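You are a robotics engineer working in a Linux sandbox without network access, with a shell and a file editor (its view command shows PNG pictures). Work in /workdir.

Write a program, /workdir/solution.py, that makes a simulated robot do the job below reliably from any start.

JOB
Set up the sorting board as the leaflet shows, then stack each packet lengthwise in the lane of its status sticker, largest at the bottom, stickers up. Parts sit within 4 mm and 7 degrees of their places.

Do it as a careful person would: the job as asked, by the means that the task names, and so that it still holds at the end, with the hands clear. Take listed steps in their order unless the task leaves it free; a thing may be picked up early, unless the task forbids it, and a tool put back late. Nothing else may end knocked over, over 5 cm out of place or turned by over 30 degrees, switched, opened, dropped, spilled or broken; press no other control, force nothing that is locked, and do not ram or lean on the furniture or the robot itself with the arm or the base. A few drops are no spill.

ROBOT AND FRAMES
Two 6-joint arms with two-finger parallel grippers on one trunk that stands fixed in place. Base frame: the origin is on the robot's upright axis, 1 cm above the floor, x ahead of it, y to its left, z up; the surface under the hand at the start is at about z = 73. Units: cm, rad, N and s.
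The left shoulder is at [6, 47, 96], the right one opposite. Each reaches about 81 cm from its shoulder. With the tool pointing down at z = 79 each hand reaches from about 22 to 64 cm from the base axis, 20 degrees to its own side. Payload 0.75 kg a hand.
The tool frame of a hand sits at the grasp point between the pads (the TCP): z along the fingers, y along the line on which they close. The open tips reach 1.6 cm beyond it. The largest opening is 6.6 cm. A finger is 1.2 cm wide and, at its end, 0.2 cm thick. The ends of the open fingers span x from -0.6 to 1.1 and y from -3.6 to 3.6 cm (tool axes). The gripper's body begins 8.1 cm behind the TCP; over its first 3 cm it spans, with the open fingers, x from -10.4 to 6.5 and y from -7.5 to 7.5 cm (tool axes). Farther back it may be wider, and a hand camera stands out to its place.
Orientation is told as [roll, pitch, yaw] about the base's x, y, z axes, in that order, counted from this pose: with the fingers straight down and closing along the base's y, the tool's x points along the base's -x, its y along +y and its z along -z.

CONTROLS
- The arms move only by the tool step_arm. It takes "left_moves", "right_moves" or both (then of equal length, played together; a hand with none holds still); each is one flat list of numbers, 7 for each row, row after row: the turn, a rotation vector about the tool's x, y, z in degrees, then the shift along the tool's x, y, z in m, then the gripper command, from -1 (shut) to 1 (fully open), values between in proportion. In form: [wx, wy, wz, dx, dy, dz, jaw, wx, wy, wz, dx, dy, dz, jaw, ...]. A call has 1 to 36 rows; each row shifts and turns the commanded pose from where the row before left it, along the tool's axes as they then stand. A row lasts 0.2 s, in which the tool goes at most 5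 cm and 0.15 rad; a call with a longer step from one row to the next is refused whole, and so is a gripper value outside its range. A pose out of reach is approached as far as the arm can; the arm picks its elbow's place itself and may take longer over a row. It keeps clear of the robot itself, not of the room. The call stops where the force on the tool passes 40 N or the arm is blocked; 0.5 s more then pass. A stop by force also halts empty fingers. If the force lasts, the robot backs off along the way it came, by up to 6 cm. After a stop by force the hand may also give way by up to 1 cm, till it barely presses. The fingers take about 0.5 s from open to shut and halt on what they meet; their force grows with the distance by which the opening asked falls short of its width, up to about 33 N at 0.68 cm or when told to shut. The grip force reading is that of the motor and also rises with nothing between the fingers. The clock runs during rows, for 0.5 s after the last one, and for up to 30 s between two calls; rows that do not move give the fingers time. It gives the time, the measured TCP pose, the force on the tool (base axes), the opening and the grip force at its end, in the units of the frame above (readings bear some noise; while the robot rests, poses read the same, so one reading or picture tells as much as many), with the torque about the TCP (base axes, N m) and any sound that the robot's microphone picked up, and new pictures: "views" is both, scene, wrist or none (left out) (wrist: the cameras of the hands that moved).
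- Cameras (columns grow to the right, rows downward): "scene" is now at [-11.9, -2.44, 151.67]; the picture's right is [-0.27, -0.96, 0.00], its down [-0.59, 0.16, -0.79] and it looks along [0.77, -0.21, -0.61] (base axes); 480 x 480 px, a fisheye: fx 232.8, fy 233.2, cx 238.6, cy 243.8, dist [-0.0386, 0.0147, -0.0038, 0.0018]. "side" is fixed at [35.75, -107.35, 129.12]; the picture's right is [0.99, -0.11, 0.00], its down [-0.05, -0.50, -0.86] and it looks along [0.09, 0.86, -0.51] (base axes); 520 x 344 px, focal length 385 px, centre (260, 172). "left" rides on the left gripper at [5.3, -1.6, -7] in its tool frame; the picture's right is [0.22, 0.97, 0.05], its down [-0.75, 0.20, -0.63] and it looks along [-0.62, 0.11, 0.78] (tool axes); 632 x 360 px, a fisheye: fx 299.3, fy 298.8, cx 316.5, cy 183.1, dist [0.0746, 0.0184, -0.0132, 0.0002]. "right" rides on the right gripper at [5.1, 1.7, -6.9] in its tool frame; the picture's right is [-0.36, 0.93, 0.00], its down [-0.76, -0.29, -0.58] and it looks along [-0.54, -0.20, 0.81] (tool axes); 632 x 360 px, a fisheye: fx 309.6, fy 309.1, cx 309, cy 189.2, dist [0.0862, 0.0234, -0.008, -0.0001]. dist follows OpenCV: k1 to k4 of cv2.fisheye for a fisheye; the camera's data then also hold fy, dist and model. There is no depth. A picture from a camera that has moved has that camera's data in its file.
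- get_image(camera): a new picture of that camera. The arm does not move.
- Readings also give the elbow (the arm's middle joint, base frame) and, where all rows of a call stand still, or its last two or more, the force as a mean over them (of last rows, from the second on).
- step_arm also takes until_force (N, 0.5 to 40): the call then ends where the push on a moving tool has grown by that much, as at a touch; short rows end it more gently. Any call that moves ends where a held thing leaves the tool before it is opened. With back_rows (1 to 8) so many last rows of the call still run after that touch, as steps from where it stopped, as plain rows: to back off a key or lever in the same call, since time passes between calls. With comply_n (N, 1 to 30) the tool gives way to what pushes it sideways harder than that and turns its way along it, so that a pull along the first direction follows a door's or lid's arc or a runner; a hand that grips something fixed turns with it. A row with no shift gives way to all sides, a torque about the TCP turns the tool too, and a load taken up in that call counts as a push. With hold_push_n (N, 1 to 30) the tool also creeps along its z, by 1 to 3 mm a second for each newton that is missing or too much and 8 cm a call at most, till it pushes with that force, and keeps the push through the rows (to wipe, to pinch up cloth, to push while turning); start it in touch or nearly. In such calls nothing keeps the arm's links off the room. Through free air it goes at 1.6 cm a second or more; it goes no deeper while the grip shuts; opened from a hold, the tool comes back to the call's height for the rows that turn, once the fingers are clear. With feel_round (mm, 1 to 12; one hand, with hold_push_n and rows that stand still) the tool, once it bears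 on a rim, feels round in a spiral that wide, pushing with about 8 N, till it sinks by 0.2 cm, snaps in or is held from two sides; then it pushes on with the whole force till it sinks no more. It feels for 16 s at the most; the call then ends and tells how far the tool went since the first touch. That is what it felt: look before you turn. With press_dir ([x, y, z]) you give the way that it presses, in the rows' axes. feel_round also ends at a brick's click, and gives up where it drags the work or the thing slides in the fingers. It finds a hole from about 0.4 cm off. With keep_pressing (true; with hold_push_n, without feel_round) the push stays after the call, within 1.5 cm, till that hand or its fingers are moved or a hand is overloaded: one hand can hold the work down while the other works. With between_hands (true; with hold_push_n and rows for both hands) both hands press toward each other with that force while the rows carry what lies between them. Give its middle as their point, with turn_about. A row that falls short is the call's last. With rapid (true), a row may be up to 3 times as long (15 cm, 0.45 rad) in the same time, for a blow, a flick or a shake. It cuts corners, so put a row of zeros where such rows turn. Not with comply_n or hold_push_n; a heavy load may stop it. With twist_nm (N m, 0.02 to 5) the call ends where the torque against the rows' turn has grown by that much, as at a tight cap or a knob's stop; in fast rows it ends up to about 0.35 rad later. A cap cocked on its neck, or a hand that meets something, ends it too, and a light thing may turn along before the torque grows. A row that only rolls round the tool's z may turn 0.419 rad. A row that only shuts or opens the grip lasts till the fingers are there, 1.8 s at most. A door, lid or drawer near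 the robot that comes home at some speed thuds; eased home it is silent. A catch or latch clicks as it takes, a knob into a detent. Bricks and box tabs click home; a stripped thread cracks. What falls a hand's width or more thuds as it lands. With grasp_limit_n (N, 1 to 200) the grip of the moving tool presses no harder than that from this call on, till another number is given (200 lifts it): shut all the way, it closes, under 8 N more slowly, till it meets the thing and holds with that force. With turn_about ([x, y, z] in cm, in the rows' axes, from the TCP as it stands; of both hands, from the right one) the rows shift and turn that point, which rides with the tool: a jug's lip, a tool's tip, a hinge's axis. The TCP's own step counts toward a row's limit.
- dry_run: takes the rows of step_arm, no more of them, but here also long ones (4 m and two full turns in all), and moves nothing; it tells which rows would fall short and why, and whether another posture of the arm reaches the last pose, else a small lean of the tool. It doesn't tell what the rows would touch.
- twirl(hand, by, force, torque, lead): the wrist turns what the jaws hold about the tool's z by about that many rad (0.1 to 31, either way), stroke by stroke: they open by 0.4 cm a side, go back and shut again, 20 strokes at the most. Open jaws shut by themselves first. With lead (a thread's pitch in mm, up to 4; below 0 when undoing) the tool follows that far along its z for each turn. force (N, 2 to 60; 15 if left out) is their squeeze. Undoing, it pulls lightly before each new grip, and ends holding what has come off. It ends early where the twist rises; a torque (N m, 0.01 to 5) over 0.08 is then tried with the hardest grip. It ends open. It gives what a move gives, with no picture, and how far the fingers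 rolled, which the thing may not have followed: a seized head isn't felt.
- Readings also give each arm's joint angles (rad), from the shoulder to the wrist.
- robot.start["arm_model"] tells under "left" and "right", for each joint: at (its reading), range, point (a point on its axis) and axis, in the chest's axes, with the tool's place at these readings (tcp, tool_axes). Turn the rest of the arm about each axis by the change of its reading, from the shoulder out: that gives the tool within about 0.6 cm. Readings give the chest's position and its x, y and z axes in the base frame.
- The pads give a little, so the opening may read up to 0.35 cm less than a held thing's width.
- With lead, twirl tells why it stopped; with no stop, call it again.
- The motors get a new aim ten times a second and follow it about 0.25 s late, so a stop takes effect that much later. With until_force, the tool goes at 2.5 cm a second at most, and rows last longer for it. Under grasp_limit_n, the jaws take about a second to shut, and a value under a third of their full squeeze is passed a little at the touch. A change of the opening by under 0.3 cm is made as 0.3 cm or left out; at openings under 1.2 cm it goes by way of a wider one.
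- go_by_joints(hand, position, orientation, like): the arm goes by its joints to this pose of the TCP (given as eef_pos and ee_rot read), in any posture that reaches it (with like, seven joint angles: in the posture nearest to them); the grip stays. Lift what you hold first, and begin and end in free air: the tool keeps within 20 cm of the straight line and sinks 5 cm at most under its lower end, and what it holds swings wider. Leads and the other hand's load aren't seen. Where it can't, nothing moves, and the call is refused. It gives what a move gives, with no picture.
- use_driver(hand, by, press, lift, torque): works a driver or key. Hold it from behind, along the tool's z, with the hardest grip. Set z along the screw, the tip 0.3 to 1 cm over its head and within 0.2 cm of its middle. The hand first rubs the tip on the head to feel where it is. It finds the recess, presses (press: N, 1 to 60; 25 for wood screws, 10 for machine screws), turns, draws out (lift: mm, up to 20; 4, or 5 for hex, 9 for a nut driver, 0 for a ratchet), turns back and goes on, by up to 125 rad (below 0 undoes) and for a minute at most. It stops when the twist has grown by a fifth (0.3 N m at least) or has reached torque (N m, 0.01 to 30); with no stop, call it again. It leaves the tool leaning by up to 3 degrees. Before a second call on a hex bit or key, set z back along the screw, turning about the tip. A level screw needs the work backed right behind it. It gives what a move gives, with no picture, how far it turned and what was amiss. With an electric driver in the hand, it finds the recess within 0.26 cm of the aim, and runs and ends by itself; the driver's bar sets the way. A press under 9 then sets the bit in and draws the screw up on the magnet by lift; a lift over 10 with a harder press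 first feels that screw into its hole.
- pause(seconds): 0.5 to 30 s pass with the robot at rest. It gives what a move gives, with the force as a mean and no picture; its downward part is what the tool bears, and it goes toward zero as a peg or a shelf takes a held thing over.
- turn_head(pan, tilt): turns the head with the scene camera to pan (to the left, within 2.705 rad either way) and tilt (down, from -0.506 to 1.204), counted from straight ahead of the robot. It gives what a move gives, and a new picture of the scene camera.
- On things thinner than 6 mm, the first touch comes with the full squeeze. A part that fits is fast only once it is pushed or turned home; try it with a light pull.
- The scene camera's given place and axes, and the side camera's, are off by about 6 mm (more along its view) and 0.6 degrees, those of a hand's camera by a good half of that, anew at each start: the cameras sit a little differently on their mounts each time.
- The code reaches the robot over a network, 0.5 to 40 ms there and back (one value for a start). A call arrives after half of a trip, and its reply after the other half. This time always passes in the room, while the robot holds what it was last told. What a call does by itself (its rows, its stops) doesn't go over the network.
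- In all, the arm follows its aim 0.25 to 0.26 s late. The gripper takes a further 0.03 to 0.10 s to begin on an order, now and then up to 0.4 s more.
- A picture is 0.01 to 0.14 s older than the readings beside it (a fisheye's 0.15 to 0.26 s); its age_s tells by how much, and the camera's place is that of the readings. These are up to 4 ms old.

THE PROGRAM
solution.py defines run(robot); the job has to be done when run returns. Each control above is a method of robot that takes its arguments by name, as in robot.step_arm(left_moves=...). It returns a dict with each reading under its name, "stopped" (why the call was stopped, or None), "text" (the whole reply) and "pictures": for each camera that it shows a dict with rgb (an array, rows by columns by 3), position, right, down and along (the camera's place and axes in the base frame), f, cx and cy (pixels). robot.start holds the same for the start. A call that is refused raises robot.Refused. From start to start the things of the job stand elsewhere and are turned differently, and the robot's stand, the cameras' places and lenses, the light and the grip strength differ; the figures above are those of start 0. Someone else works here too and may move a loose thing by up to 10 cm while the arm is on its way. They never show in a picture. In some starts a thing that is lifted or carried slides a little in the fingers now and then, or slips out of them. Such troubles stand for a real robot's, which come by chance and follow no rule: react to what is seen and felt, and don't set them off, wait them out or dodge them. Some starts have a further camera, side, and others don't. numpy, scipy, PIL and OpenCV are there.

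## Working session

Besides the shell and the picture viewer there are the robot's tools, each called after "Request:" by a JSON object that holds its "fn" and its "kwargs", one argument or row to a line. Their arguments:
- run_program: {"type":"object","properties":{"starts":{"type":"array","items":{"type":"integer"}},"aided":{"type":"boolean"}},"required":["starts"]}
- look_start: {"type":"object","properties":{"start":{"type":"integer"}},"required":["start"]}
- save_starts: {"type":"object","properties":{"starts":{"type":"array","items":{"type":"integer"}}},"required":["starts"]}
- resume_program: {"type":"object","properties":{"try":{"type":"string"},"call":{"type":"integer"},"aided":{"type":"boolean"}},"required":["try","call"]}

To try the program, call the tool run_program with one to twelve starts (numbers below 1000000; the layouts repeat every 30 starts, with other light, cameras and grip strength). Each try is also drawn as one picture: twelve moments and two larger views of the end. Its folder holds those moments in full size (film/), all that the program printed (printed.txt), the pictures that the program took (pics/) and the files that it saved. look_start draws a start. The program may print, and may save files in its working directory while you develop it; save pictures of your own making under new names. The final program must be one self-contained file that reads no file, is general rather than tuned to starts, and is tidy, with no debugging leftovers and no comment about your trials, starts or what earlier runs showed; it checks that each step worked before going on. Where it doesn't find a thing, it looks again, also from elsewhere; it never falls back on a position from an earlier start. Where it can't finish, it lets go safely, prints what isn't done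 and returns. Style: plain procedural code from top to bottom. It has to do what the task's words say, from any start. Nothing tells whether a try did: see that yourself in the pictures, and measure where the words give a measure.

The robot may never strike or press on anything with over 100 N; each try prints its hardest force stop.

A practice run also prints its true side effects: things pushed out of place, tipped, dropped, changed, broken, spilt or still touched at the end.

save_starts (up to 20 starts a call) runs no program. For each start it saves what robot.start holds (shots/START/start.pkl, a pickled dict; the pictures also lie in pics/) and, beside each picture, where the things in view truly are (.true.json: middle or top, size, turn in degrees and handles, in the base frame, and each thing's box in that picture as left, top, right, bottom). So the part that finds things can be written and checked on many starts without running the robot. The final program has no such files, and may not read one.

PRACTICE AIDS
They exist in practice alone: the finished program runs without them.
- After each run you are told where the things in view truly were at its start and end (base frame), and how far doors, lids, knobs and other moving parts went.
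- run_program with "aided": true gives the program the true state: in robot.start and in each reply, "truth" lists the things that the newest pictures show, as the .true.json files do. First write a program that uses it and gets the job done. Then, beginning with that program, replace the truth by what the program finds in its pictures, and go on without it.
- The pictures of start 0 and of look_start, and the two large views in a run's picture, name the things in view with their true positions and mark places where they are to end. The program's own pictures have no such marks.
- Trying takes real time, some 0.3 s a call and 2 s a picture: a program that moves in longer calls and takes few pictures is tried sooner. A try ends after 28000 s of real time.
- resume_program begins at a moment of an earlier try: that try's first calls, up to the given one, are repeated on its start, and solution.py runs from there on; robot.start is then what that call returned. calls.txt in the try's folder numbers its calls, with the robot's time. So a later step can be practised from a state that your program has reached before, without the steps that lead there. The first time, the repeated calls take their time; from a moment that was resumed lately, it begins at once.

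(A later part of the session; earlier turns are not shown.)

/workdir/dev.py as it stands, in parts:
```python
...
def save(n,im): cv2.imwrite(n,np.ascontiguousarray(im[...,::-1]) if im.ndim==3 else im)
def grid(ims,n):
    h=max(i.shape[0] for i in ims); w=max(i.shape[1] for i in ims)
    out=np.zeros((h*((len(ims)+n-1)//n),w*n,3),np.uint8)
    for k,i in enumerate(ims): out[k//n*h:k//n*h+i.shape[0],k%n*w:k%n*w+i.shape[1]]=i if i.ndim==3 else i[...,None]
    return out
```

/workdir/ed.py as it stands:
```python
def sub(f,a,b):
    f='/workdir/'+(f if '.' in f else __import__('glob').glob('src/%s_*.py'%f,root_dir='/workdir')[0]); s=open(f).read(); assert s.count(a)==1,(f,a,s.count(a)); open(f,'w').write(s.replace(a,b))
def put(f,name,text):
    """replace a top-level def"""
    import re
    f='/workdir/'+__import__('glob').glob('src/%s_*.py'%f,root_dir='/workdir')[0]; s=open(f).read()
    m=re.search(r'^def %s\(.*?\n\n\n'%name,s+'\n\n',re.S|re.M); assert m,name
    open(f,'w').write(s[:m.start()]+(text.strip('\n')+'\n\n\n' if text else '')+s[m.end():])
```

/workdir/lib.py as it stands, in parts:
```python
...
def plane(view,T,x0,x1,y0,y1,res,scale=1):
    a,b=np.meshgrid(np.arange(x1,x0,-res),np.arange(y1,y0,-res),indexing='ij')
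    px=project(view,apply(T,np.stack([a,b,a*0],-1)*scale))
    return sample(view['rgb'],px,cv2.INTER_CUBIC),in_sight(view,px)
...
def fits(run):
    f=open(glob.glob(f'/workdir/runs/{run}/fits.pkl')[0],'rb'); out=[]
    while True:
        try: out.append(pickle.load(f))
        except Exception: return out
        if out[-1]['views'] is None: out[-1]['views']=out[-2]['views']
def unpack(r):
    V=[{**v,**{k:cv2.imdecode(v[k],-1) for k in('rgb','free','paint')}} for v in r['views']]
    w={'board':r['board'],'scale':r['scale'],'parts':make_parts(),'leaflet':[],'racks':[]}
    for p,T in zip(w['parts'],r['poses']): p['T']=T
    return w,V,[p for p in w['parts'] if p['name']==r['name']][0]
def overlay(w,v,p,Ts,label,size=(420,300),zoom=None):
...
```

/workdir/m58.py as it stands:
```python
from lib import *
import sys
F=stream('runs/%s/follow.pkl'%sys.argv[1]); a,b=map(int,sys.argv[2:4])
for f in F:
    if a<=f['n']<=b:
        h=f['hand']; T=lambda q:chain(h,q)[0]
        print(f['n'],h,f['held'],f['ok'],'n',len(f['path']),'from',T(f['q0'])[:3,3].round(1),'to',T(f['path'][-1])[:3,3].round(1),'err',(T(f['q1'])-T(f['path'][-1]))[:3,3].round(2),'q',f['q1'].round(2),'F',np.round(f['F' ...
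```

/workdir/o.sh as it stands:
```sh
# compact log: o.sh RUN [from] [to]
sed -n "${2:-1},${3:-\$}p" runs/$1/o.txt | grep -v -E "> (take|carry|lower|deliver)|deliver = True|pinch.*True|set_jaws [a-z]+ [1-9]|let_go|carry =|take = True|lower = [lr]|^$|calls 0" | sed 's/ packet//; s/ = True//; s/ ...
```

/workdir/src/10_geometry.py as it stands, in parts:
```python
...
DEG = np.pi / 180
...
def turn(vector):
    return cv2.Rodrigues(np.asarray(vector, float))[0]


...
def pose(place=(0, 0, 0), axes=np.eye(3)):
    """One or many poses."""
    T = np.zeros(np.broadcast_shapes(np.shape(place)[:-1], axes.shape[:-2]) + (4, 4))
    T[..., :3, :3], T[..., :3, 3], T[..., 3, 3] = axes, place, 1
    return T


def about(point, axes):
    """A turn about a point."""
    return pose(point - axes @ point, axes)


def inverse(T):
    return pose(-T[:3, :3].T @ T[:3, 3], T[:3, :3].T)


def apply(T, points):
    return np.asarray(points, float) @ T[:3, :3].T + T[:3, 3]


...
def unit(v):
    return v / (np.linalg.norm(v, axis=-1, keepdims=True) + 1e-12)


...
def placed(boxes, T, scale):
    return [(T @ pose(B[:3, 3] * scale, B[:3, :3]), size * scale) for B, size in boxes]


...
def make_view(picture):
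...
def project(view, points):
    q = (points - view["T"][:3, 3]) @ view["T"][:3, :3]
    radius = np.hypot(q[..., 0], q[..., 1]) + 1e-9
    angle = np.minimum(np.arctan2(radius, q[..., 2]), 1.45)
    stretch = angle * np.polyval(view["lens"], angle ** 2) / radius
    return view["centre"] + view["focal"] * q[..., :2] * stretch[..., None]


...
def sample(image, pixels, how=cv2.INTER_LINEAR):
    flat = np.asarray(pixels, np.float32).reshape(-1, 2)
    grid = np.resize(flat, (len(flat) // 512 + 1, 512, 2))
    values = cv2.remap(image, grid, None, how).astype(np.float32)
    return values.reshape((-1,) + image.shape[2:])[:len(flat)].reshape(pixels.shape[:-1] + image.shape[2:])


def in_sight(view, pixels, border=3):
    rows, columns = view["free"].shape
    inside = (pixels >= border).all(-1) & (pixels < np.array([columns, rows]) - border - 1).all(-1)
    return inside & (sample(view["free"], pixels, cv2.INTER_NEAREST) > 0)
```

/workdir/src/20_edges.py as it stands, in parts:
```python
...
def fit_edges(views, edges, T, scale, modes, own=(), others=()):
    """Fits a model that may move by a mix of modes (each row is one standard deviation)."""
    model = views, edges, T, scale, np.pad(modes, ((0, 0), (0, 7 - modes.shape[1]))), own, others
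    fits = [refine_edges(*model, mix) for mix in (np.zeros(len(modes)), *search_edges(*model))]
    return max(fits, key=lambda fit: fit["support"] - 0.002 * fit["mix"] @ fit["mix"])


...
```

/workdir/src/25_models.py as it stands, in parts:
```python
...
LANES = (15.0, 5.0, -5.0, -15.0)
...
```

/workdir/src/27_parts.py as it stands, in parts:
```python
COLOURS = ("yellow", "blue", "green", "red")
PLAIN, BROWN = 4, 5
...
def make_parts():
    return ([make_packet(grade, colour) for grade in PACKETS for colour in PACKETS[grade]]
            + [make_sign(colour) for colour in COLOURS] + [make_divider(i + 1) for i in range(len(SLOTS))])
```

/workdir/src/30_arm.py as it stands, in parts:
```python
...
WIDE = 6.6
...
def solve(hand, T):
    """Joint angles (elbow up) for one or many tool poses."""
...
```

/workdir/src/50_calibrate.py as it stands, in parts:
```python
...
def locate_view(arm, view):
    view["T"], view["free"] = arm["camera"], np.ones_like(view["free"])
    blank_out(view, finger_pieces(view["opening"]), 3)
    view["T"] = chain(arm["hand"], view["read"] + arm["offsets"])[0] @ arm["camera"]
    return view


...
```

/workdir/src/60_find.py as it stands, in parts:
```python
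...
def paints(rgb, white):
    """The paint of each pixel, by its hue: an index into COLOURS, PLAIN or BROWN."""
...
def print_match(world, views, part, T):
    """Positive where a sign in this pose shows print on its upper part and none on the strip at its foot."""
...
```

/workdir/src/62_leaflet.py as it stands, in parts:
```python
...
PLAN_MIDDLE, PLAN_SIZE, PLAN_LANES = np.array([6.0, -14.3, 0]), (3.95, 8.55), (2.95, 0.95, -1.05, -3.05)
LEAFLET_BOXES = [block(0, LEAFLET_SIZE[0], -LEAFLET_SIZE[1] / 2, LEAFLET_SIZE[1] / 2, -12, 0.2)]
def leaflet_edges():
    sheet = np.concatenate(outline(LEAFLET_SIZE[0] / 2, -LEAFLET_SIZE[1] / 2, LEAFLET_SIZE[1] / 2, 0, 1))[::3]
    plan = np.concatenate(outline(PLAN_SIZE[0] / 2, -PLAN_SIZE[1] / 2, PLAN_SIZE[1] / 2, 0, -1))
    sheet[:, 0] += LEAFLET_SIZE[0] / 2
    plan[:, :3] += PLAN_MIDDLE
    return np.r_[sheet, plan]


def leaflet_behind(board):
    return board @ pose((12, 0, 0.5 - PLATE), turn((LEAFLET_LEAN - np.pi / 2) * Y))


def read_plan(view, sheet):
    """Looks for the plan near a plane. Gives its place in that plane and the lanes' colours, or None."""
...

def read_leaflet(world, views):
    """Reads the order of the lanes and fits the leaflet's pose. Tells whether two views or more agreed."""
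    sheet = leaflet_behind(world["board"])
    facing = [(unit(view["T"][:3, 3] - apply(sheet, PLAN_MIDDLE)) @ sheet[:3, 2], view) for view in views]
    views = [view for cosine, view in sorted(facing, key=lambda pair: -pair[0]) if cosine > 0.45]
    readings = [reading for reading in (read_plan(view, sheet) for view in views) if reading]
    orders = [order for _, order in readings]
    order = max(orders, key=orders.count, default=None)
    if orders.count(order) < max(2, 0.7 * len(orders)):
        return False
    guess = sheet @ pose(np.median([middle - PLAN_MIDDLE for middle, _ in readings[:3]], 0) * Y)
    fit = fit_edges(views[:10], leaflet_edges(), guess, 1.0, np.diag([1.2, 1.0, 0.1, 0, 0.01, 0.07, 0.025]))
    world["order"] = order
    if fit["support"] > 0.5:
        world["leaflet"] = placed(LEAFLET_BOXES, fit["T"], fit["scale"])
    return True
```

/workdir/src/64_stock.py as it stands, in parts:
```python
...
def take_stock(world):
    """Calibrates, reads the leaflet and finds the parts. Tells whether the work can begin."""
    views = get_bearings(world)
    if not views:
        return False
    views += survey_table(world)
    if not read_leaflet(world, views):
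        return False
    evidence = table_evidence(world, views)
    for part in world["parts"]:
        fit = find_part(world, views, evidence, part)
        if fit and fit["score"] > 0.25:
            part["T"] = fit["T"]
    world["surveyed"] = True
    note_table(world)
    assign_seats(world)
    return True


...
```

```bash
cd /workdir && sh o.sh 018_start37 296 342; cat show.py
```

```text
314 fit45 yellow sign v2 sup 0.67 paint 0.93 n 163 mm [-0.5 0.6 0.1] deg [0.1 0. -0.1]
314 confirm yellow sign seat mm [-0.5 0.6 0.1] deg 0.1
314 PLAN blue sign move(l[l52 tip[0. -2.3 5. ] r0 c1.7] -> l[l52 tip[0. -2.3 5. ] r0 c6.7] at [44.1 -16.5 75.4] yaw 179 last True c8.4)
318 fit46 blue sign v1 sup 0.64 paint 0.66 n 52 mm [0.5 -1.3 0.4] deg [-0. 0.1 -0.3]
318 confirm blue sign seat mm [179.5 359.2 -2.9] deg 4.0
319 glide left mm [-0.7 0.7 -5.7] deg 0.9 F [-6. 1. 2.]
320 settle left [0.2 0.2 0.3] mm [0.5 -0.5 -1.1] deg 0.4 F [0. 0. -4.]
321 fit47 blue sign v1 sup 0.79 paint 0.85 n 94 mm [-0.3 -1.4 0.2] deg [-0.1 0.1 0.5]
321 confirm blue sign seat mm [179.3 357.8 -2.7] deg 3.5
322 glide left mm [0.3 0. -1.8] deg 0.2 F [3. 0. 3.]
323 set_jaws left 0 open 0.42 N 27.1
324 glide left 1.20 mm [1.7 0.2 1. ] deg 0.8 F [11. -2. -4.]
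326 go_to_see right blue sign 
328 lower = None 
329 glide left 1.20 mm [-0.1 -0.5 2.3] deg 0.2 F [0. 0. -5.]
329 deliver = False 
330 plan_carry left True = move(l[l53 tip[-0. -2.2 4.9] r0 c0.0] -> r[l-22 tip[0. 1.8 4. ] r0 c0.6] at [33.4 -5. 100.2] yaw -154 last False c6.9) 
330 > hand_over left move(l[l53 tip[-0. -2.2 4.9] r0 c0.0] -> r[l-22 tip[0. 1.8 4. ] r0 c0.6] at [33.4 -5. 100.2] yaw -154 last False c6.9)
332 go_to_see right blue sign 
338 glide right mm [-1. 0.5 -1.1] deg 0.4 F [1. -0. 3.]
341 glide right mm [0.1 -0.1 0.3] deg 0.2 F [0. 1. 4.]
342 set_jaws right 0 open 0.42 N 26.7
344 glide left 1.20 mm [3.3 2.6 3.6] deg 0.6 F [1. -2. -3.]
346 fit48 blue sign v2 sup 0.51 paint 1.00 n 98 mm [0.3 -1. -0.3] deg [0.1 -0.3 0.6]
346 hand_over = right 
348 plan_carry right True = move(r[l-70 tip[-0. 1.6 0.8] r0 c0.0] -> l[l15 tip[0. 0. 4.] r0 c6.1] at [35.3 8.9 109.7] yaw -165 last False c12.4) 
348 > hand_over right move(r[l-70 tip[-0. 1.6 0.8] r0 c0.0] -> l[l15 tip[0. 0. 4.] r0 c6.1] at [35.3 8.9 109.7] yaw -165 last False c12.4)
from lib import *
import sys
F=fits(sys.argv[1]); ims=[]
for n in map(int,sys.argv[2:]):
    r=F[n]; w,V,p=unpack(r)
    for v in V: ims.append(overlay(w,v,p,[r['fit']['T']],'%d %s s%.2f p%.2f'%(n,p['name'],r['fit']['support'],r['fit']['paint'])))
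save('v/a.png',grid(ims,3))
```

```bash
cd /workdir && cat > m60.py <<'EOF'
from lib import *
import sys
F=fits(sys.argv[1]); ims=[]
for n in map(int,sys.argv[2:]):
    r=F[n]; w,V,p=unpack(r)
    Q=about(p['size'][2]*w['scale']/2*Z,turn(np.pi/2*X))
    for m in (n,n+1):
        f=F[m]['fit']; print(m,'score %.2f sup %.2f paint %.2f'%(f['score'],f['support'],f['paint']),'print %.2f %.2f'%(print_match(w,V,p,f['T']),print_match(w,V,p,f['T']@Q@Q)))
    for v in V: ims.append(overlay(w,v,p,[F[n+1]['fit']['T'],r['fit']['T']],'%d %s s%.2f p%.2f'%(n,p['name'],r['fit']['support'],r['fit']['paint']),size=(320,260)))
save('v/a.png',grid(ims,4))
EOF
python3 m60.py 018_start37 48 50 52 54 56 58
```

```text
48 score 0.51 sup 0.51 paint 1.00 print 0.07 -0.35
49 score 0.49 sup 0.49 paint 1.00 print 0.05 -0.16
50 score 0.50 sup 0.50 paint 1.00 print 0.12 -0.30
51 score 0.54 sup 0.54 paint 1.00 print 0.04 -0.13
52 score 0.51 sup 0.51 paint 1.00 print 0.11 -0.33
53 score 0.56 sup 0.56 paint 1.00 print 0.04 -0.07
54 score 0.50 sup 0.57 paint 0.87 print -0.19 0.20
55 score 0.53 sup 0.64 paint 0.83 print -0.27 0.15
56 score 0.53 sup 0.60 paint 0.87 print -0.16 0.19
57 score 0.54 sup 0.65 paint 0.83 print -0.28 0.15
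58 score 0.52 sup 0.59 paint 0.87 print -0.15 0.18
59 score 0.54 sup 0.65 paint 0.83 print -0.26 0.16
```

View /workdir/v/a.png

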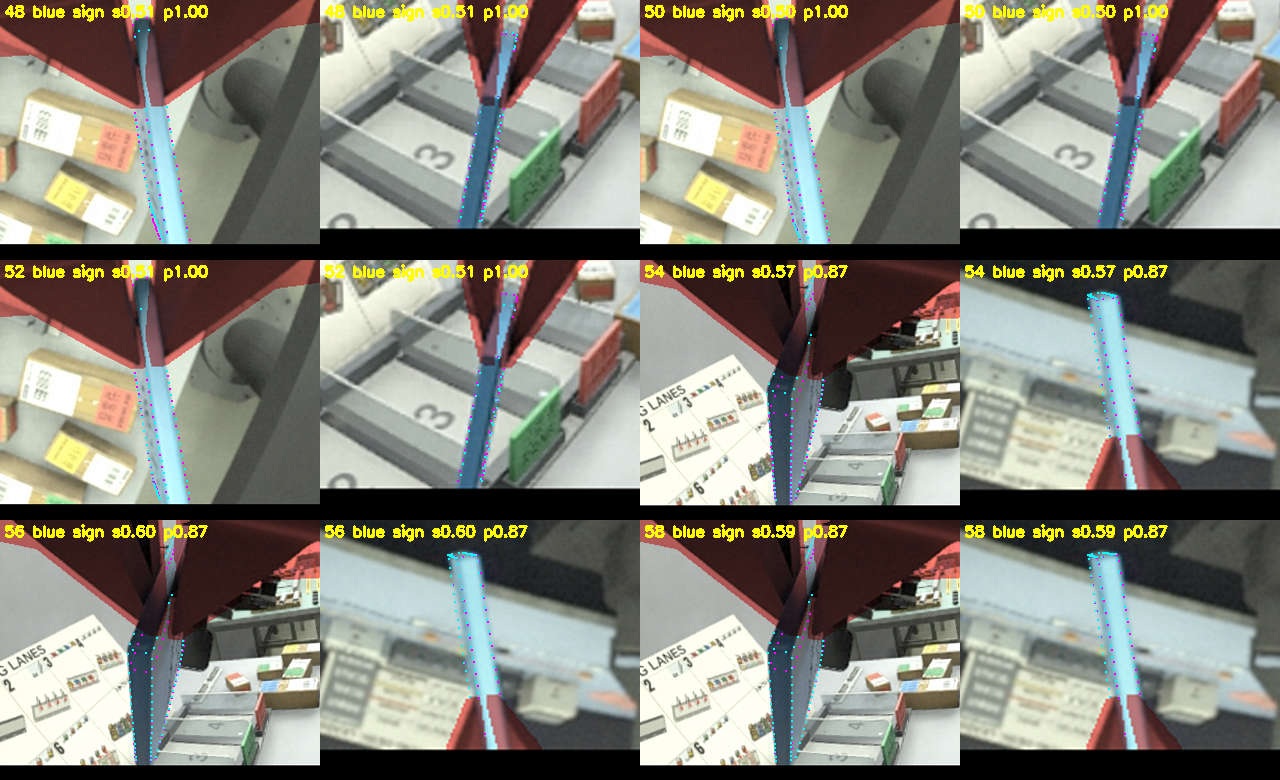

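```bash
cd /workdir && sh o.sh 018_start51 252 312; python3 m58.py 018_start51 306 316; echo; sh o.sh 018_start73 238 266; python3 m58.py 018_start73 319 328; echo; sh o.sh 018_start93 135 166;  python3 m58.py 018_start93 232 243
```

```text
298 confirm yellow sign seat mm [0.7 -1.2 0.2] deg 0.0
298 PLAN blue sign move(l[l-30 tip[0. 0.5 4.3] r-27 c3.8] -> l[l-30 tip[0. 0.5 4.3] r0 c0.7] at [50.7 -0.5 74.3] yaw -3 last True c4.6)
303 fit21 blue sign v1 sup 0.74 paint 1.00 n 42 mm [0.8 -0.6 -0.1] deg [0. -0.1 0.6]
303 confirm blue sign seat mm [186.4 254.1 -4.9] deg 0.7
304 glide left mm [-0.6 -0.7 -1.5] deg 0.3 F [2. 1. 3.]
305 fit22 blue sign v1 sup 0.76 paint 1.00 n 68 mm [-0.3 -0.4 -0.3] deg [-0.2 -0.1 -0.8]
305 confirm blue sign seat mm [186. 253.8 -5.2] deg 0.2
306 glide left mm [-1.4 0.9 -3.5] deg 0.5 F [-4. 1. 3.]
307 settle left [0.2 0.2 0.4] mm [1.8 -1. 2.7] deg 0.6 F [-2. 0. -4.]
308 set_jaws left 0 open 1.08 N 11.6
309 STOPPED stopped in row 11 (left hand): the force on the tool passed its limit at 40 N (the readings are from after the stop); the commanded pose i
309 glide left 1.20 = False mm [-3.1 -0.6 -50.5] deg 2.6 F [-2. 0. -1.]
310 set_jaws left 0 open 0.38 N 32.9
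313 go_to_see right blue sign 
315 lower = None 
316 glide left 1.20 mm [0.4 1. 0.7] deg 0.3 F [-1. 0. -6.]
316 deliver = False 
317 plan_carry left True = move(l[l-30 tip[0. 0.5 4.4] r0 c0.0] -> l[l-30 tip[0. 0.5 4.4] r0 c0.5] at [50.7 -0.5 74.3] yaw -3 last True c0.5) 
319 go_to_see right blue sign 
321 lower = None 
322 glide left 1.20 mm [0.2 1.1 1.6] deg 0.3 F [-1. 1. -5.]
322 deliver = False 
323 plan_carry left True = move(l[l-30 tip[0. 0.5 4.4] r0 c0.0] -> l[l-30 tip[0. 0.5 4.4] r0 c0.5] at [50.7 -0.5 74.3] yaw -3 last True c0.5) 
326 go_to_see right blue sign 
328 lower = None 
329 glide left 1.20 mm [0.2 1.3 -0.7] deg 0.2 F [-1. 1. -5.]
329 deliver = False 
331 plan_carry left True = move(l[l-30 tip[0. 0.5 4.4] r0 c0.0] -> l[l-30 tip[0. 0.5 4.4] r0 c0.5] at [50.7 -0.5 74.3] yaw -3 last True c0.5) 
333 go_to_see right blue sign 
336 glide left mm [0.7 -0.3 1.5] deg 0.3 F [13. -11. -3.]
339 glide left = False mm [1.2 -0.1 6.7] deg 0.5 F [1. 0. 8.]
339 lower = None 
340 glide left 1.20 mm [0.3 0.3 -0.7] deg 0.2 F [1. -2. -5.]
340 deliver = False 
341 plan_carry left True = move(l[l-30 tip[0. 0.5 4.4] r0 c0.0] -> l[l-30 tip[0. 0.5 4.4] r0 c0.5] at [50.7 -0.5 74.3] yaw -3 last True c0.5) 
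343 go_to_see right blue sign 
346 glide left mm [0.3 2.8 -1.3] deg 0.3 F [14. -11. -4.]
349 glide left mm [1.2 -0. 6.4] deg 0.4 F [-12. 11. 6.]
350 settle left = False mm [1.7 -0.9 6.5] deg 0.8 F [7. -3. 12.]
350 lower = None 
351 glide left 1.20 mm [0.1 -0.2 -2.6] deg 0.1 F [6. -4. -4.]
306 left None True n 5 from [69.9 25.3 82.7] to [69.9 25.3 79.8] err [-0.14  0.09 -0.35] q [-0.19  1.11  0.78 -0.64  0.86  1.88] F [-4.  1.  3.] M [ 0.1   0.19 -0.14]
307 left None True n 1 from [69.8 25.4 79.4] to [69.9 25.3 79.8] err [ 0.18 -0.1   0.28] q [-0.19  1.1   0.76 -0.64  0.86  1.88] F [-2.  0. -4.] M [-0.06 -0.13  0.08]
309 left blue sign False n 9 from [70.  25.1 80.2] to [68.2 25.3 86.2] err [-0.28 -0.07 -5.03] q [-0.2   1.    0.91 -0.64  0.85  1.86] F [-2.  0. -1.] M [ 0.1   0.14 -0.1 ]
312 left blue sign True n 21 from [68.  25.2 81.2] to [50.7  1.  86.5] err [-0.14 -0.09 -0.12] q [-0.67  0.99  0.7  -0.47  1.19  1.07] F [-13.  11.   0.] M [-0.03  0.06  0.02]
313 right None True n 32 from [ 32.4 -62.  104.3] to [38.7 -6.5 87.2] err [ 0.35  0.17 -0.36] q [ 1.07  0.45  1.82 -1.13  0.56  1.06] F [-2. -4.  2.] M [-0.17 -0.16 -0.1 ]
316 left blue sign True n 7 from [50.5  0.9 86.3] to [50.5  1.  90.3] err [0.04 0.1  0.07] q [-0.67  0.96  0.63 -0.45  1.28  1.02] F [-1.  0. -6.] M [-0.17 -0.12  0.09]

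312 confirm red sign seat mm [-0.6 0.9 0.5] deg 0.3
312 PLAN green sign move(l[l30 tip[0. -2. 4.4] r-32 c5.4] -> l[l30 tip[0. -2. 4.4] r0 c5.4] at [49. -3.2 75.5] yaw 173 last False c9.0)
315 fit21 green sign v1 sup 0.82 paint 1.00 n 82 mm [-0.1 -1.5 0.2] deg [-0.1 0.2 -0.2]
315 confirm green sign seat mm [180.7 353.1 -2.9] deg 0.3
316 glide left mm [-2. 0.6 -4.7] deg 0.6 F [-5. 2. 3.]
318 settle left [0.2 0.2 0.3] calls 2 mm [1.2 1.4 2. ] deg 0.1 F [9. -4. 0.]
319 fit22 green sign v1 sup 0.76 paint 1.00 n 85 mm [0.6 -1.4 -0.9] deg [-0.3 -0.2 -0.1]
319 confirm green sign seat mm [181.3 352. -3.8] deg 0.6
320 glide left mm [-1.3 -0.1 -2.5] deg 0.3 F [4. -2. 2.]
321 set_jaws left 0 open 1.17 N 10.6
322 STOPPED stopped in row 5 (left hand): the force on the tool passed its limit at 46 N (the readings are from after the stop); the commanded pose is
322 glide left 1.20 = False mm [6.6 0.2 -57.4] deg 1.9 F [-6. 2. -5.]
323 set_jaws left 0 open 0.66 N 15.7
325 STOPPED stopped in row 6 (left hand): the force on the tool passed its limit at 40 N (the readings are from after the stop); the commanded pose is
325 deliver = False 
325 plan_carry left True = move(l[l30 tip[0. -2. 4.3] r0 c0.0] -> l[l30 tip[0. -2. 4.3] r0 c0.0] at [49. -3.2 75.5] yaw 173 last False c3.7) 
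328 go_to_see right green sign 
331 glide left mm [-2.4 1.4 -2.6] deg 0.1 F [4. -4. 3.]
320 left None True n 5 from [68.4 13.7 83.3] to [68.3 13.5 80.3] err [-0.13 -0.01 -0.24] q [-0.4   1.16  0.67 -0.53  0.74  1.71] F [ 4. -2.  2.] M [ 0.1   0.19 -0.14]
322 left green sign False n 9 from [68.1 13.4 79.9] to [66.4 13.7 85.9] err [ 0.59 -0.05 -5.73] q [-0.4   1.08  0.83 -0.59  0.65  1.75] F [-6.  2. -5.] M [ 0.07 -0.05  0.24]
325 left green sign False n 18 from [66.9 13.7 80.2] to [49.2 -0.4 86.9] err [17.35 14.23 -6.64] q [-0.4   1.07  0.82 -0.58  0.69  1.72] F [ 3. -1. -3.] M [ 0.28  0.38 -0.12]
327 left green sign True n 18 from [66.5 13.7 80.3] to [49.2 -0.5 86.8] err [-0.14 -0.08  0.1 ] q [-0.71  1.01  0.65 -0.42  1.23  1.03] F [-12.  11.  -0.] M [ 0.1   0.22 -0.17]
328 right None True n 29 from [ 32.5 -61.7 104. ] to [ 38.7 -11.7  88.1] err [-0.18  0.41 -0.53] q [ 0.93  0.28  2.03 -0.92  0.3   1.04] F [-0.  1.  2.] M [-0.18 -0.04 -0.13]

226 confirm divider 2 seat mm [1.2 -0.1 0.1] deg 0.1
226 PLAN red sign move(l[l22 tip[0. 0. 3.9] r21 c2.7] -> l[l22 tip[0. 0. 3.9] r0 c2.7] at [51.6 2.5 74.1] yaw 178 last False c6.7)
230 fit12 red sign v1 sup 0.72 paint 1.00 n 105 mm [0.3 0.2 -0.3] deg [-0. 0.3 0.3]
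230 confirm red sign seat mm [186.9 560.6 -3.2] deg 0.5
231 glide left mm [-0.3 -0.2 -0.3] deg 0.2 F [4. -0. 3.]
232 fit13 red sign v1 sup 0.69 paint 1.00 n 105 mm [-0.1 -0. -0.3] deg [-0.1 0. -0. ]
232 confirm red sign seat mm [186.8 560.6 -3.4] deg 0.5
233 glide left mm [-0.6 -0.2 -0.3] deg 0.2 F [5. 0. 2.]
234 set_jaws left 0 open 0.77 N 14.9
235 STOPPED stopped in row 5 (left hand): the force on the tool passed its limit at 40 N (the readings are from after the stop); the commanded pose is
235 glide left 1.20 = False mm [3.4 -0.6 -60.3] deg 1.2 F [9. 0. -2.]
236 set_jaws left 0 open 0.46 N 32.9
238 STOPPED stopped in row 6 (left hand): the force on the tool passed its limit at 40 N (the readings are from after the stop); the commanded pose is
238 deliver = False 
238 plan_carry left True = move(l[l22 tip[0. 0. 3.9] r0 c0.0] -> l[l22 tip[0. 0. 3.9] r0 c0.0] at [51.6 2.5 74.1] yaw 178 last False c4.0) 
240 STOPPED stopped in row 5 (left hand): the force on the tool passed its limit at 40 N (the readings are from after the stop); the commanded pose is
240 deliver = False 
240 plan_carry left True = move(l[l22 tip[0. 0. 3.9] r0 c0.0] -> l[l22 tip[0. 0. 3.9] r0 c0.0] at [51.6 2.5 74.1] yaw 178 last False c4.0) 
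243 go_to_see right red sign 
233 left None True n 5 from [71.3 39.1 82.8] to [71.4 39.1 79.3] err [-0.06 -0.02 -0.03] q [ 0.01  1.1   0.75 -0.54  0.97 -1.2 ] F [5. 0. 2.] M [ 0.03  0.25 -0.14]
235 left red sign False n 9 from [71.1 39.1 78.9] to [70.1 39.1 84.9] err [ 0.37  0.03 -6.05] q [ 0.01  1.06  0.86 -0.56  0.91 -1.19] F [ 9.  0. -2.] M [-0.03  0.33 -0.07]
238 left red sign False n 26 from [70.4 39.1 78.9] to [52.1  3.5 85.7] err [18.17 35.78 -6.62] q [ 0.01  1.05  0.86 -0.56  0.93 -1.2 ] F [10.  1. -0.] M [ 0.01  0.4  -0.18]
240 left red sign False n 26 from [70.3 39.2 79.1] to [52.1  3.4 85.7] err [18.14 35.88 -5.79] q [ 0.01  1.04  0.86 -0.56  0.94 -1.19] F [ 6. -0.  1.] M [ 0.01  0.25 -0.11]
242 left red sign True n 26 from [70.3 39.3 79.9] to [52.1  3.4 85.7] err [0.14 0.02 0.09] q [-0.65  1.    0.68 -0.38  1.22 -2.07] F [-11.   9.   0.] M [ 0.09  0.15 -0.12]
243 right None True n 32 from [ 32.4 -62.5 103.7] to [46.2 -6.2 85.6] err [-0.27  0.17 -0.41] q [ 0.74  0.56  1.62  0.5   0.38 -0.15] F [-5. -6.  2.] M [-0.02  0.16  0.04]
```

```bash
cd /workdir && ls runs/018_start51/pics | tail -42 | tr '\n' ' '; cat runs/018_start51/pics/$(ls runs/018_start51/pics | grep json | tail -1); sed -n '312,316p' runs/018_start51/calls.txt; ls runs/018_start51/ck_* | tail -3
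```

```text
356_right.json 356_right.png 362_left.json 362_left.png 363_right.json 363_right.png 369_left.json 369_left.png 370_right.json 370_right.png 377_left.json 377_left.png 378_right.json 378_right.png 380_left.json 380_left.png 381_right.json 381_right.png 388_left.json 388_left.png 389_right.json 389_right.png 391_left.json 391_left.png 392_right.json 392_right.png 399_left.json 399_left.png 400_right.json 400_right.png 402_left.json 402_left.png 403_right.json 403_right.png 412_left.json 412_left.png 413_right.json 413_right.png 415_left.json 415_left.png 416_right.json 416_right.png {"position": [33.09, -6.56, 94.0], "right": [-0.4843, 0.8303, -0.276], "down": [0.2378, 0.4285, 0.8717], "along": [0.842, 0.3566, -0.4049], "f": 331.1, "cx": 311.0, "cy": 176.6, "fy": 330.6, "dist": [0.0672, 0.0026, -0.0112, 0.0007], "model": "fisheye", "age_s": 0.205}312 710.7 s step_arm
313 718.3 s step_arm
314 718.3 s get_image
315 718.3 s get_image
316 721.1 s step_arm
runs/018_start51/ck_620.30.pkl
runs/018_start51/ck_676.00.pkl
runs/018_start51/ck_859.10.pkl
```

```bash
cd /workdir && ls runs/018_start51/pics | grep png | tail -28 | head -12 | tr '\n' ' '; cat > pv.py <<'EOF'
import sys,glob,cv2,numpy as np
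from dev import save,grid
ims=[]
for n in sys.argv[2:]:
    f=glob.glob('runs/%s/pics/%03d_*.png'%(sys.argv[1],int(n)))[0]; im=np.ascontiguousarray(cv2.imread(f)[::-1,::-1,::-1]); cv2.putText(im,f.split('/')[-1],(4,16),0,.5,(255,255,0),2); ims.append(im)
save('v/a.png',grid(ims,2))
EOF
python3 pv.py 018_start51 $(ls runs/018_start51/pics | grep png | tail -24 | head -4 | cut -c1-3)
```

```text
332_left.png 333_right.png 337_left.png 338_right.png 344_left.png 346_left.png 355_left.png 356_right.png 362_left.png 363_right.png 369_left.png 370_right.png 
```

View /workdir/v/a.png

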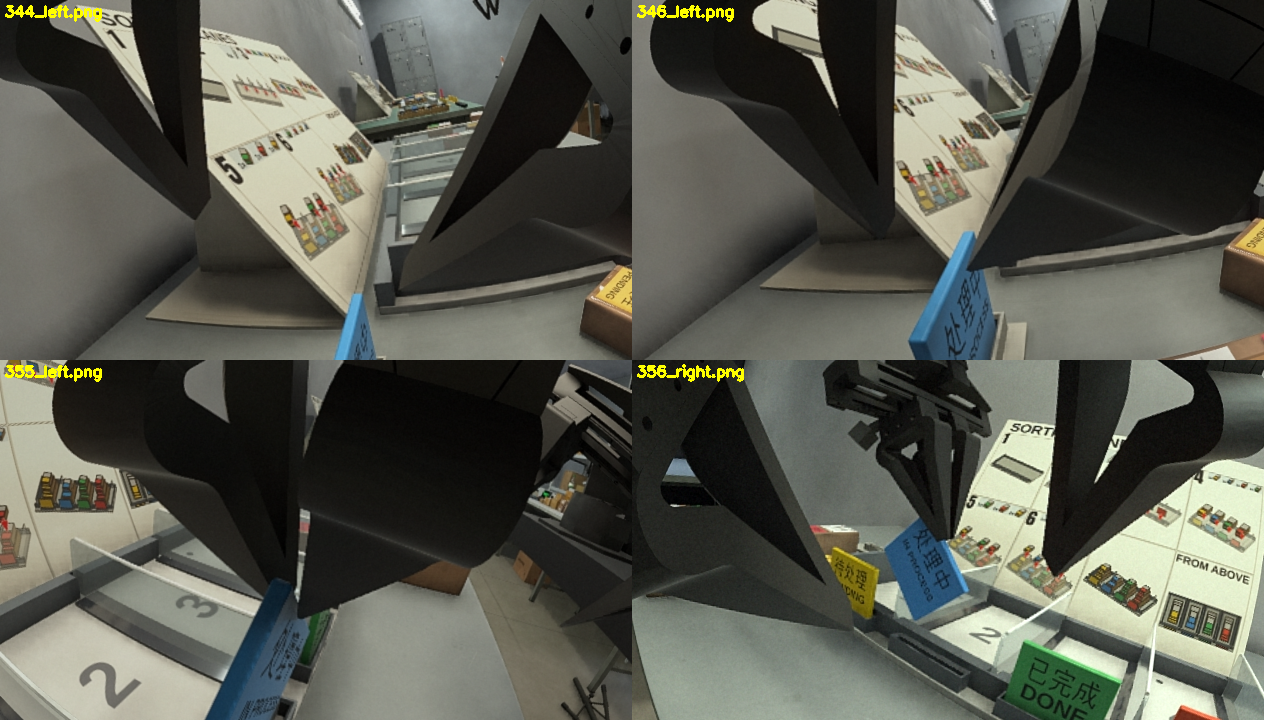

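```bash
cd /workdir && cat >> lib.py <<'EOF'
def last_world(run,i=-1):
    w=pickle.load(open(sorted(glob.glob(f'/workdir/runs/{run}/ck_*.pkl'),key=lambda f:float(f.split('ck_')[1][:-4]))[i],'rb'))
    for p,q in zip(w['parts'],make_parts()): p.update({k:v for k,v in q.items() if k not in p or k in('edges','skin','boxes','opaque','rests')})
    return w
def pic_view(w,f,opening=WIDE):
    h=f.split('_')[-1][:-4]; a=w['arms'][h]; d=json.load(open(f[:-3]+'json')); v=make_view({**d,'rgb':cv2.imread(f)[:,:,::-1]})
    v.update(hand=h,read=solve(h,v['T']@inverse(a['mounted'])),opening=opening,paint=paints(v['rgb'],a['white']),file=f.split('/')[-1])
    return locate_view(a,v)
def pic_files(run): return [f for f in sorted(glob.glob(f'/workdir/runs/{run}/pics/*.png')) if ('left' in f or 'right' in f) and '/000_' not in f]
EOF
cat > m61.py <<'EOF'
from lib import *
import sys
run=sys.argv[1]; w=last_world(run,0); V=[pic_view(w,f) for f in pic_files(run)[:45]]
sheet=leaflet_behind(w['board']); ims=[]
for v in V:
    c=unit(v['T'][:3,3]-apply(sheet,PLAN_MIDDLE))@sheet[:3,2]
    if c>.45:
        im,ok=plane(v,sheet,-2,14,-32,4,.1); 
        if ok.mean()>.3:
            r=read_plan(v,sheet); print(v['file'],'%.2f %.2f'%(c,ok.mean()),r); im=np.ascontiguousarray((im*(0.4+.6*ok[...,None])).astype(np.uint8)); cv2.putText(im,v['file'],(4,16),0,.5,(255,0,0),2); ims.append(im)
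save('v/a.png',grid(ims,3))
EOF
python3 m61.py 018_start78
```

```text
012_right.png 0.99 0.65 None
014_right.png 0.81 0.85 None
017_right.png 0.96 0.83 None
028_right.png 0.83 0.69 None
032_right.png 0.92 0.32 None
036_right.png 0.69 0.41 None
039_right.png 0.96 0.53 None
044_left.png 0.80 0.33 None
050_left.png 0.76 0.69 None
052_left.png 0.63 0.88 None
055_left.png 0.54 0.48 None
061_left.png 0.59 0.35 None
064_left.png 0.80 0.75 None
079_left.png 0.52 0.34 None
084_left.png 0.72 0.46 None
089_left.png 0.77 0.39 None
102_right.png 0.82 0.43 None
104_right.png 0.55 0.41 None
106_right.png 0.80 0.58 None
109_right.png 0.94 0.80 None
111_right.png 0.70 0.35 None
118_right.png 0.88 0.55 None
122_right.png 0.91 0.58 None
124_right.png 0.98 0.92 None
```

View /workdir/v/a.png

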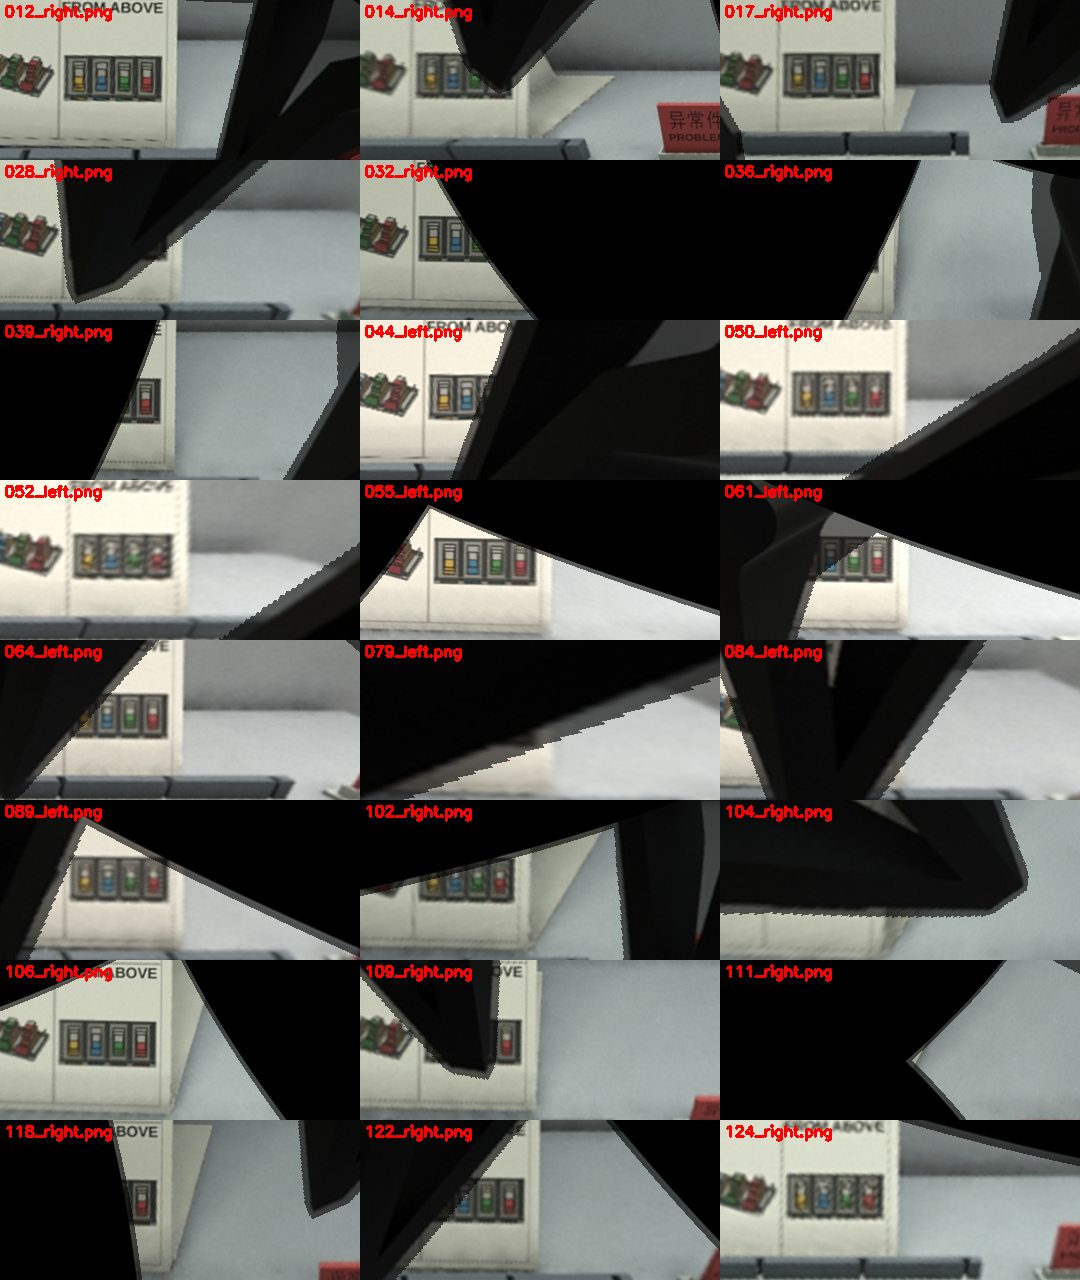

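```bash
cd /workdir && cat > m62.py <<'EOF'
from lib import *
import sys
ims=[]
for d in sorted(glob.glob('runs/01[678]*')):
    run=d[5:]; w=last_world(run,0); B,size=w['leaflet'][0]; F=inverse(w['board'])@B@pose((-size[0]/2,0,size[2]/2))
    print(run,'k %.3f'%w['scale'],'leaf %.3f'%(size[0]/28.3),F[:3,3].round(1),'%.1f'%(np.arctan2(-F[0,1],F[1,1])/DEG))
    if run[-2:] in('78','68','73','30'):
        v=make_view({**json.load(open(sorted(glob.glob(d+'/pics/*scene.json'))[-1])),'rgb':cv2.imread(sorted(glob.glob(d+'/pics/*scene.png'))[-1])[:,:,::-1]})
        ims.append(plane(v,leaflet_behind(w['board']),-6,36,-30,30,.1)[0].astype(np.uint8))
save('v/a.png',grid(ims,2))
EOF
python3 m62.py
```

```text
016_start30 k 0.979 leaf 1.078 [13.6 -0.9 -0.2] 1.3
016_start31 k 0.960 leaf 1.039 [11.9 -3.6 -0.1] -3.9
016_start32 k 0.976 leaf 0.981 [11.3  7.7 -0.1] 0.7
016_start33 k 1.020 leaf 1.039 [11.7  8.  -0.1] -2.1
017_start34 k 1.037 leaf 1.019 [12.6  4.6 -0.2] 5.4
017_start35 k 1.033 leaf 1.042 [11.8 -8.  -0.2] 0.5
017_start36 k 1.026 leaf 0.997 [12.  -0.1 -0.2] 1.5
017_start38 k 1.045 leaf 1.030 [12.3  6.8 -0.2] -3.9
017_start43 k 0.939 leaf 1.300 [11.   0.3 -1.2] 1.2
017_start63 k 1.021 leaf 1.043 [11.8  8.1 -0.2] -1.9
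018_start37 k 1.043 leaf 1.300 [11.6  0.3 -1.1] 1.4
018_start51 k 0.997 leaf 1.300 [ 9.5  0.8 -0.1] 0.3
018_start68 k 1.046 leaf 1.032 [12.3  6.8 -0.3] -3.6
018_start73 k 0.938 leaf 1.015 [11.1  5.8 -0.1] 2.0
018_start78 k 0.962 leaf 1.300 [10.2  1.2 -0.1] 0.5
018_start93 k 1.020 leaf 1.036 [11.8  8.1 -0.2] -1.9
```

View /workdir/v/a.png

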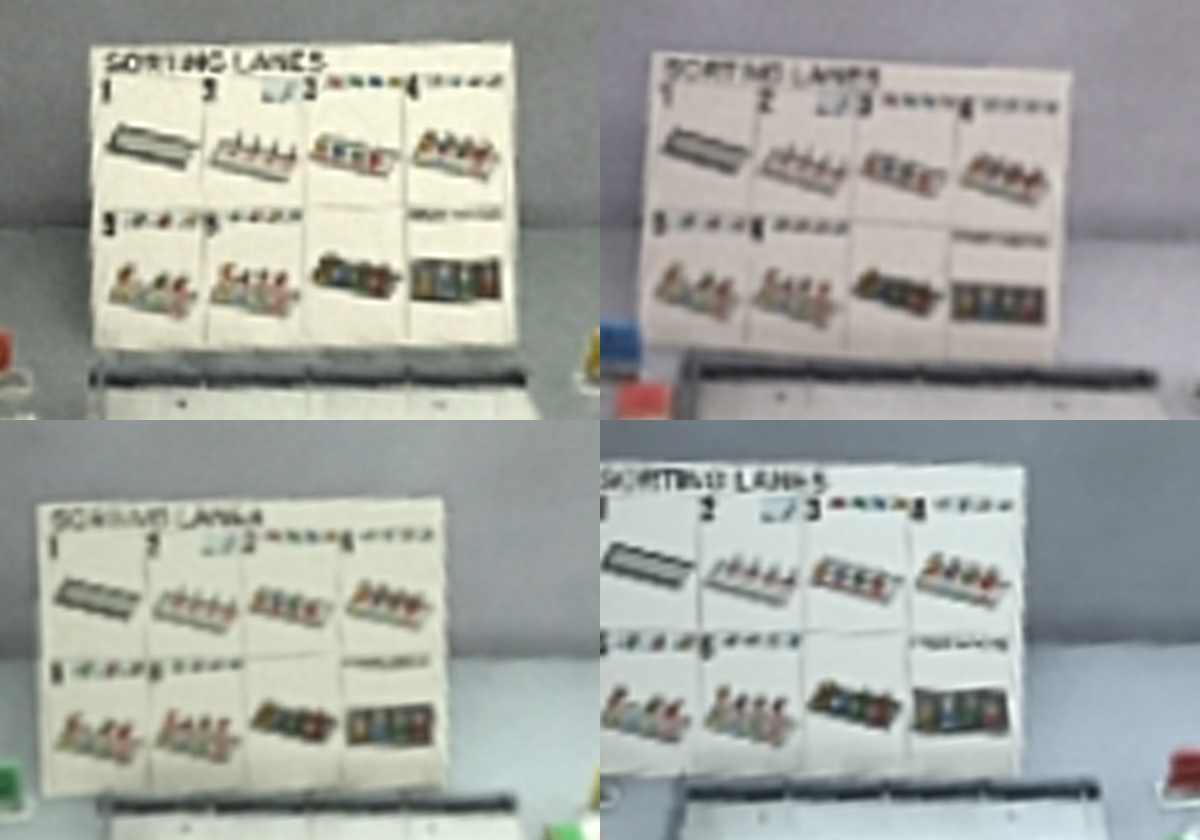

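```bash
cd /workdir && cat > e1.py <<'EOF'
from ed import *
put('62','read_plan','''
def fit_leaflet(world, views):
    """Fits the leaflet, which leans somewhere behind the board."""
    sheet, edges = leaflet_behind(world["board"]), leaflet_edges()
    points = apply(sheet, edges[:, :3])
    views = sorted(views, key=lambda view: -unit(view["T"][:3, 3] - points) @ sheet[:3, 2]
                   @ in_sight(view, project(view, points)))[:8]
    modes = np.diag([1.0, 1.5, 0.1, 0, 0.01, 0.06, 0.04])
    return max((fit_edges(views, edges, sheet @ pose(y * Y), 1.03, modes) for y in range(-12, 13, 3)),
               key=lambda fit: fit["support"])
''')
put('62','read_leaflet','''
def read_leaflet(world, views):
    """Finds the leaflet and reads the order of the lanes from its plan. Tells whether that was clear."""
    fit, votes = fit_leaflet(world, views), np.zeros((len(LANES), len(COLOURS)))
    patch = np.array([(x, y, 0) for x in np.linspace(-0.9, 0, 7) for y in np.linspace(-0.45, 0.45, 9)])
    spots = apply(fit["T"], fit["scale"] * np.array([PLAN_MIDDLE + y * Y + patch for y in PLAN_LANES]))
    for view in views:
        if unit(view["T"][:3, 3] - spots[0, 0]) @ fit["T"][:3, 2] > 0.45:
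            seen = np.where(in_sight(view, project(view, spots)), sample(view["paint"], project(view, spots), 0), PLAIN)
            votes += (seen[..., None] == np.arange(len(COLOURS))).mean(1)
            votes[:, 0] += 0.2 * (seen == BROWN).mean(1)
    orders = sorted(itertools.permutations(range(len(COLOURS))), key=lambda order: -np.prod(votes[range(4), order] + 0.1))
    best, second = (np.prod(votes[range(4), order] + 0.1) for order in orders[:2])
    print('%.2f' % fit['support'], '%.3f' % fit['scale'], (inverse(world['board']) @ fit['T'])[:3, 3].round(1), votes.round(1).tolist(), best / second)
    if fit["support"] < 0.4 or best < 10 * second:
        return False
    world.update(order=[COLOURS[i] for i in orders[0]], leaflet=placed(LEAFLET_BOXES, fit["T"], fit["scale"]))
    return True
''')
EOF
python3 e1.py; cat > m63.py <<'EOF'
from lib import *
import sys
for d in sorted(glob.glob('runs/'+sys.argv[1])):
    run=d[5:]; w=last_world(run,0); n=int(open(d+'/o.txt').readline().split()[1][1:]); n=sum('get_image' in l for l in open(d+'/calls.txt').readlines()[:n])-1
    V=[pic_view(w,f) for f in pic_files(run)[:n]]; t0=time.time(); print(run[4:],end=' '); read_leaflet(w,V)
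print(time.time()-t0)
EOF
python3 m63.py '01[678]*'
```

```text
start30 0.79 1.079 [13.9 -1.  -0.2] [[7.6, 0.0, 0.0, 0.0], [0.0, 8.6, 0.0, 0.0], [0.0, 0.0, 13.3, 0.0], [0.0, 0.0, 0.0, 13.6]] 6662.029982363313
start31 0.73 1.039 [12.  -3.5 -0.1] [[7.1, 0.0, 0.0, 0.0], [0.0, 5.9, 0.0, 0.0], [0.0, 0.0, 9.6, 0.0], [0.0, 0.0, 0.0, 11.7]] 4314.673469387754
start32 0.80 0.983 [11.6  7.8 -0.2] [[3.7, 0.0, 0.0, 0.0], [0.0, 7.5, 0.0, 0.0], [0.0, 0.0, 14.0, 0.0], [0.0, 0.0, 0.0, 12.7]] 2881.320987654321
start33 0.75 1.041 [12.1  8.1 -0.3] [[4.3, 0.0, 0.0, 0.0], [0.0, 6.4, 0.0, 0.0], [0.0, 0.0, 10.8, 0.0], [0.0, 0.0, 0.0, 10.0]] 2842.519274376417
start34 0.71 1.019 [12.9  4.6 -0.4] [[11.8, 0.0, 0.0, 0.0], [0.0, 7.8, 0.0, 0.0], [0.0, 0.0, 12.7, 0.0], [0.0, 0.0, 0.0, 11.3]] 8944.403880070544
start35 0.70 1.040 [11.9 -8.  -0.3] [[6.8, 0.0, 0.0, 0.0], [0.0, 6.6, 0.0, 0.0], [0.0, 0.0, 9.3, 0.0], [0.0, 0.0, 0.0, 9.3]] 4631.221718316954
start36 0.68 0.999 [12.3 -0.2 -0.3] [[3.4, 0.0, 0.0, 0.0], [0.0, 5.2, 0.0, 0.0], [0.0, 0.0, 9.1, 0.0], [0.0, 0.0, 0.0, 8.9]] 1861.7437641723352
start38 0.75 1.030 [12.3  6.8 -0.3] [[9.7, 0.0, 0.0, 0.0], [0.0, 5.3, 0.0, 0.0], [0.0, 0.0, 12.4, 0.0], [0.0, 0.0, 0.0, 13.2]] 5335.768455530355
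start43 0.67 1.016 [11.3  5.8 -0.3] [[2.9, 0.0, 0.0, 0.0], [0.0, 6.7, 0.0, 0.0], [0.0, 0.0, 8.3, 0.0], [0.0, 0.0, 0.0, 9.7]] 2061.4162257495586
start63 0.72 1.037 [11.9  8.1 -0.2] [[12.8, 0.0, 0.0, 0.0], [0.0, 10.2, 0.0, 0.0], [0.0, 0.0, 15.4, 0.0], [0.0, 0.0, 0.0, 15.0]] 13364.820105820094
start37 0.70 1.116 [11.5 -0.2 -0.3] [[7.7, 0.0, 0.0, 0.0], [0.0, 4.5, 0.0, 0.0], [0.0, 0.0, 9.6, 0.0], [0.0, 0.0, 0.0, 9.7]] 3580.293524817331
start51 0.70 1.117 [10.6  0.5 -0.2] [[10.3, 0.0, 0.0, 0.0], [0.0, 5.7, 0.0, 0.0], [0.0, 0.0, 10.7, 0.0], [0.0, 0.0, 0.0, 10.3]] 6034.951121189213
start68 0.62 1.032 [12.5  6.8 -0.4] [[7.3, 0.0, 0.0, 0.0], [0.0, 7.7, 0.0, 0.0], [0.0, 0.0, 11.9, 0.0], [0.0, 0.0, 0.0, 9.8]] 5787.382464096748
start73 0.80 1.017 [11.3  5.8 -0.2] [[5.3, 0.0, 0.0, 0.0], [0.0, 7.8, 0.0, 0.0], [0.0, 0.0, 12.7, 0.0], [0.0, 0.0, 0.0, 12.4]] 4307.551776266061
start78 0.77 1.108 [11.4  8.6 -0.2] [[2.9, 0.0, 0.0, 0.0], [0.0, 6.7, 0.0, 0.0], [0.0, 0.0, 9.6, 0.0], [0.0, 0.0, 0.0, 11.3]] 2076.1514235323757
start93 0.66 1.037 [11.8  8.1 -0.2] [[10.6, 0.0, 0.0, 0.0], [0.0, 9.3, 0.0, 0.0], [0.0, 0.0, 15.9, 0.0], [0.0, 0.0, 0.0, 16.4]] 10118.537918871245
6.018965244293213
```

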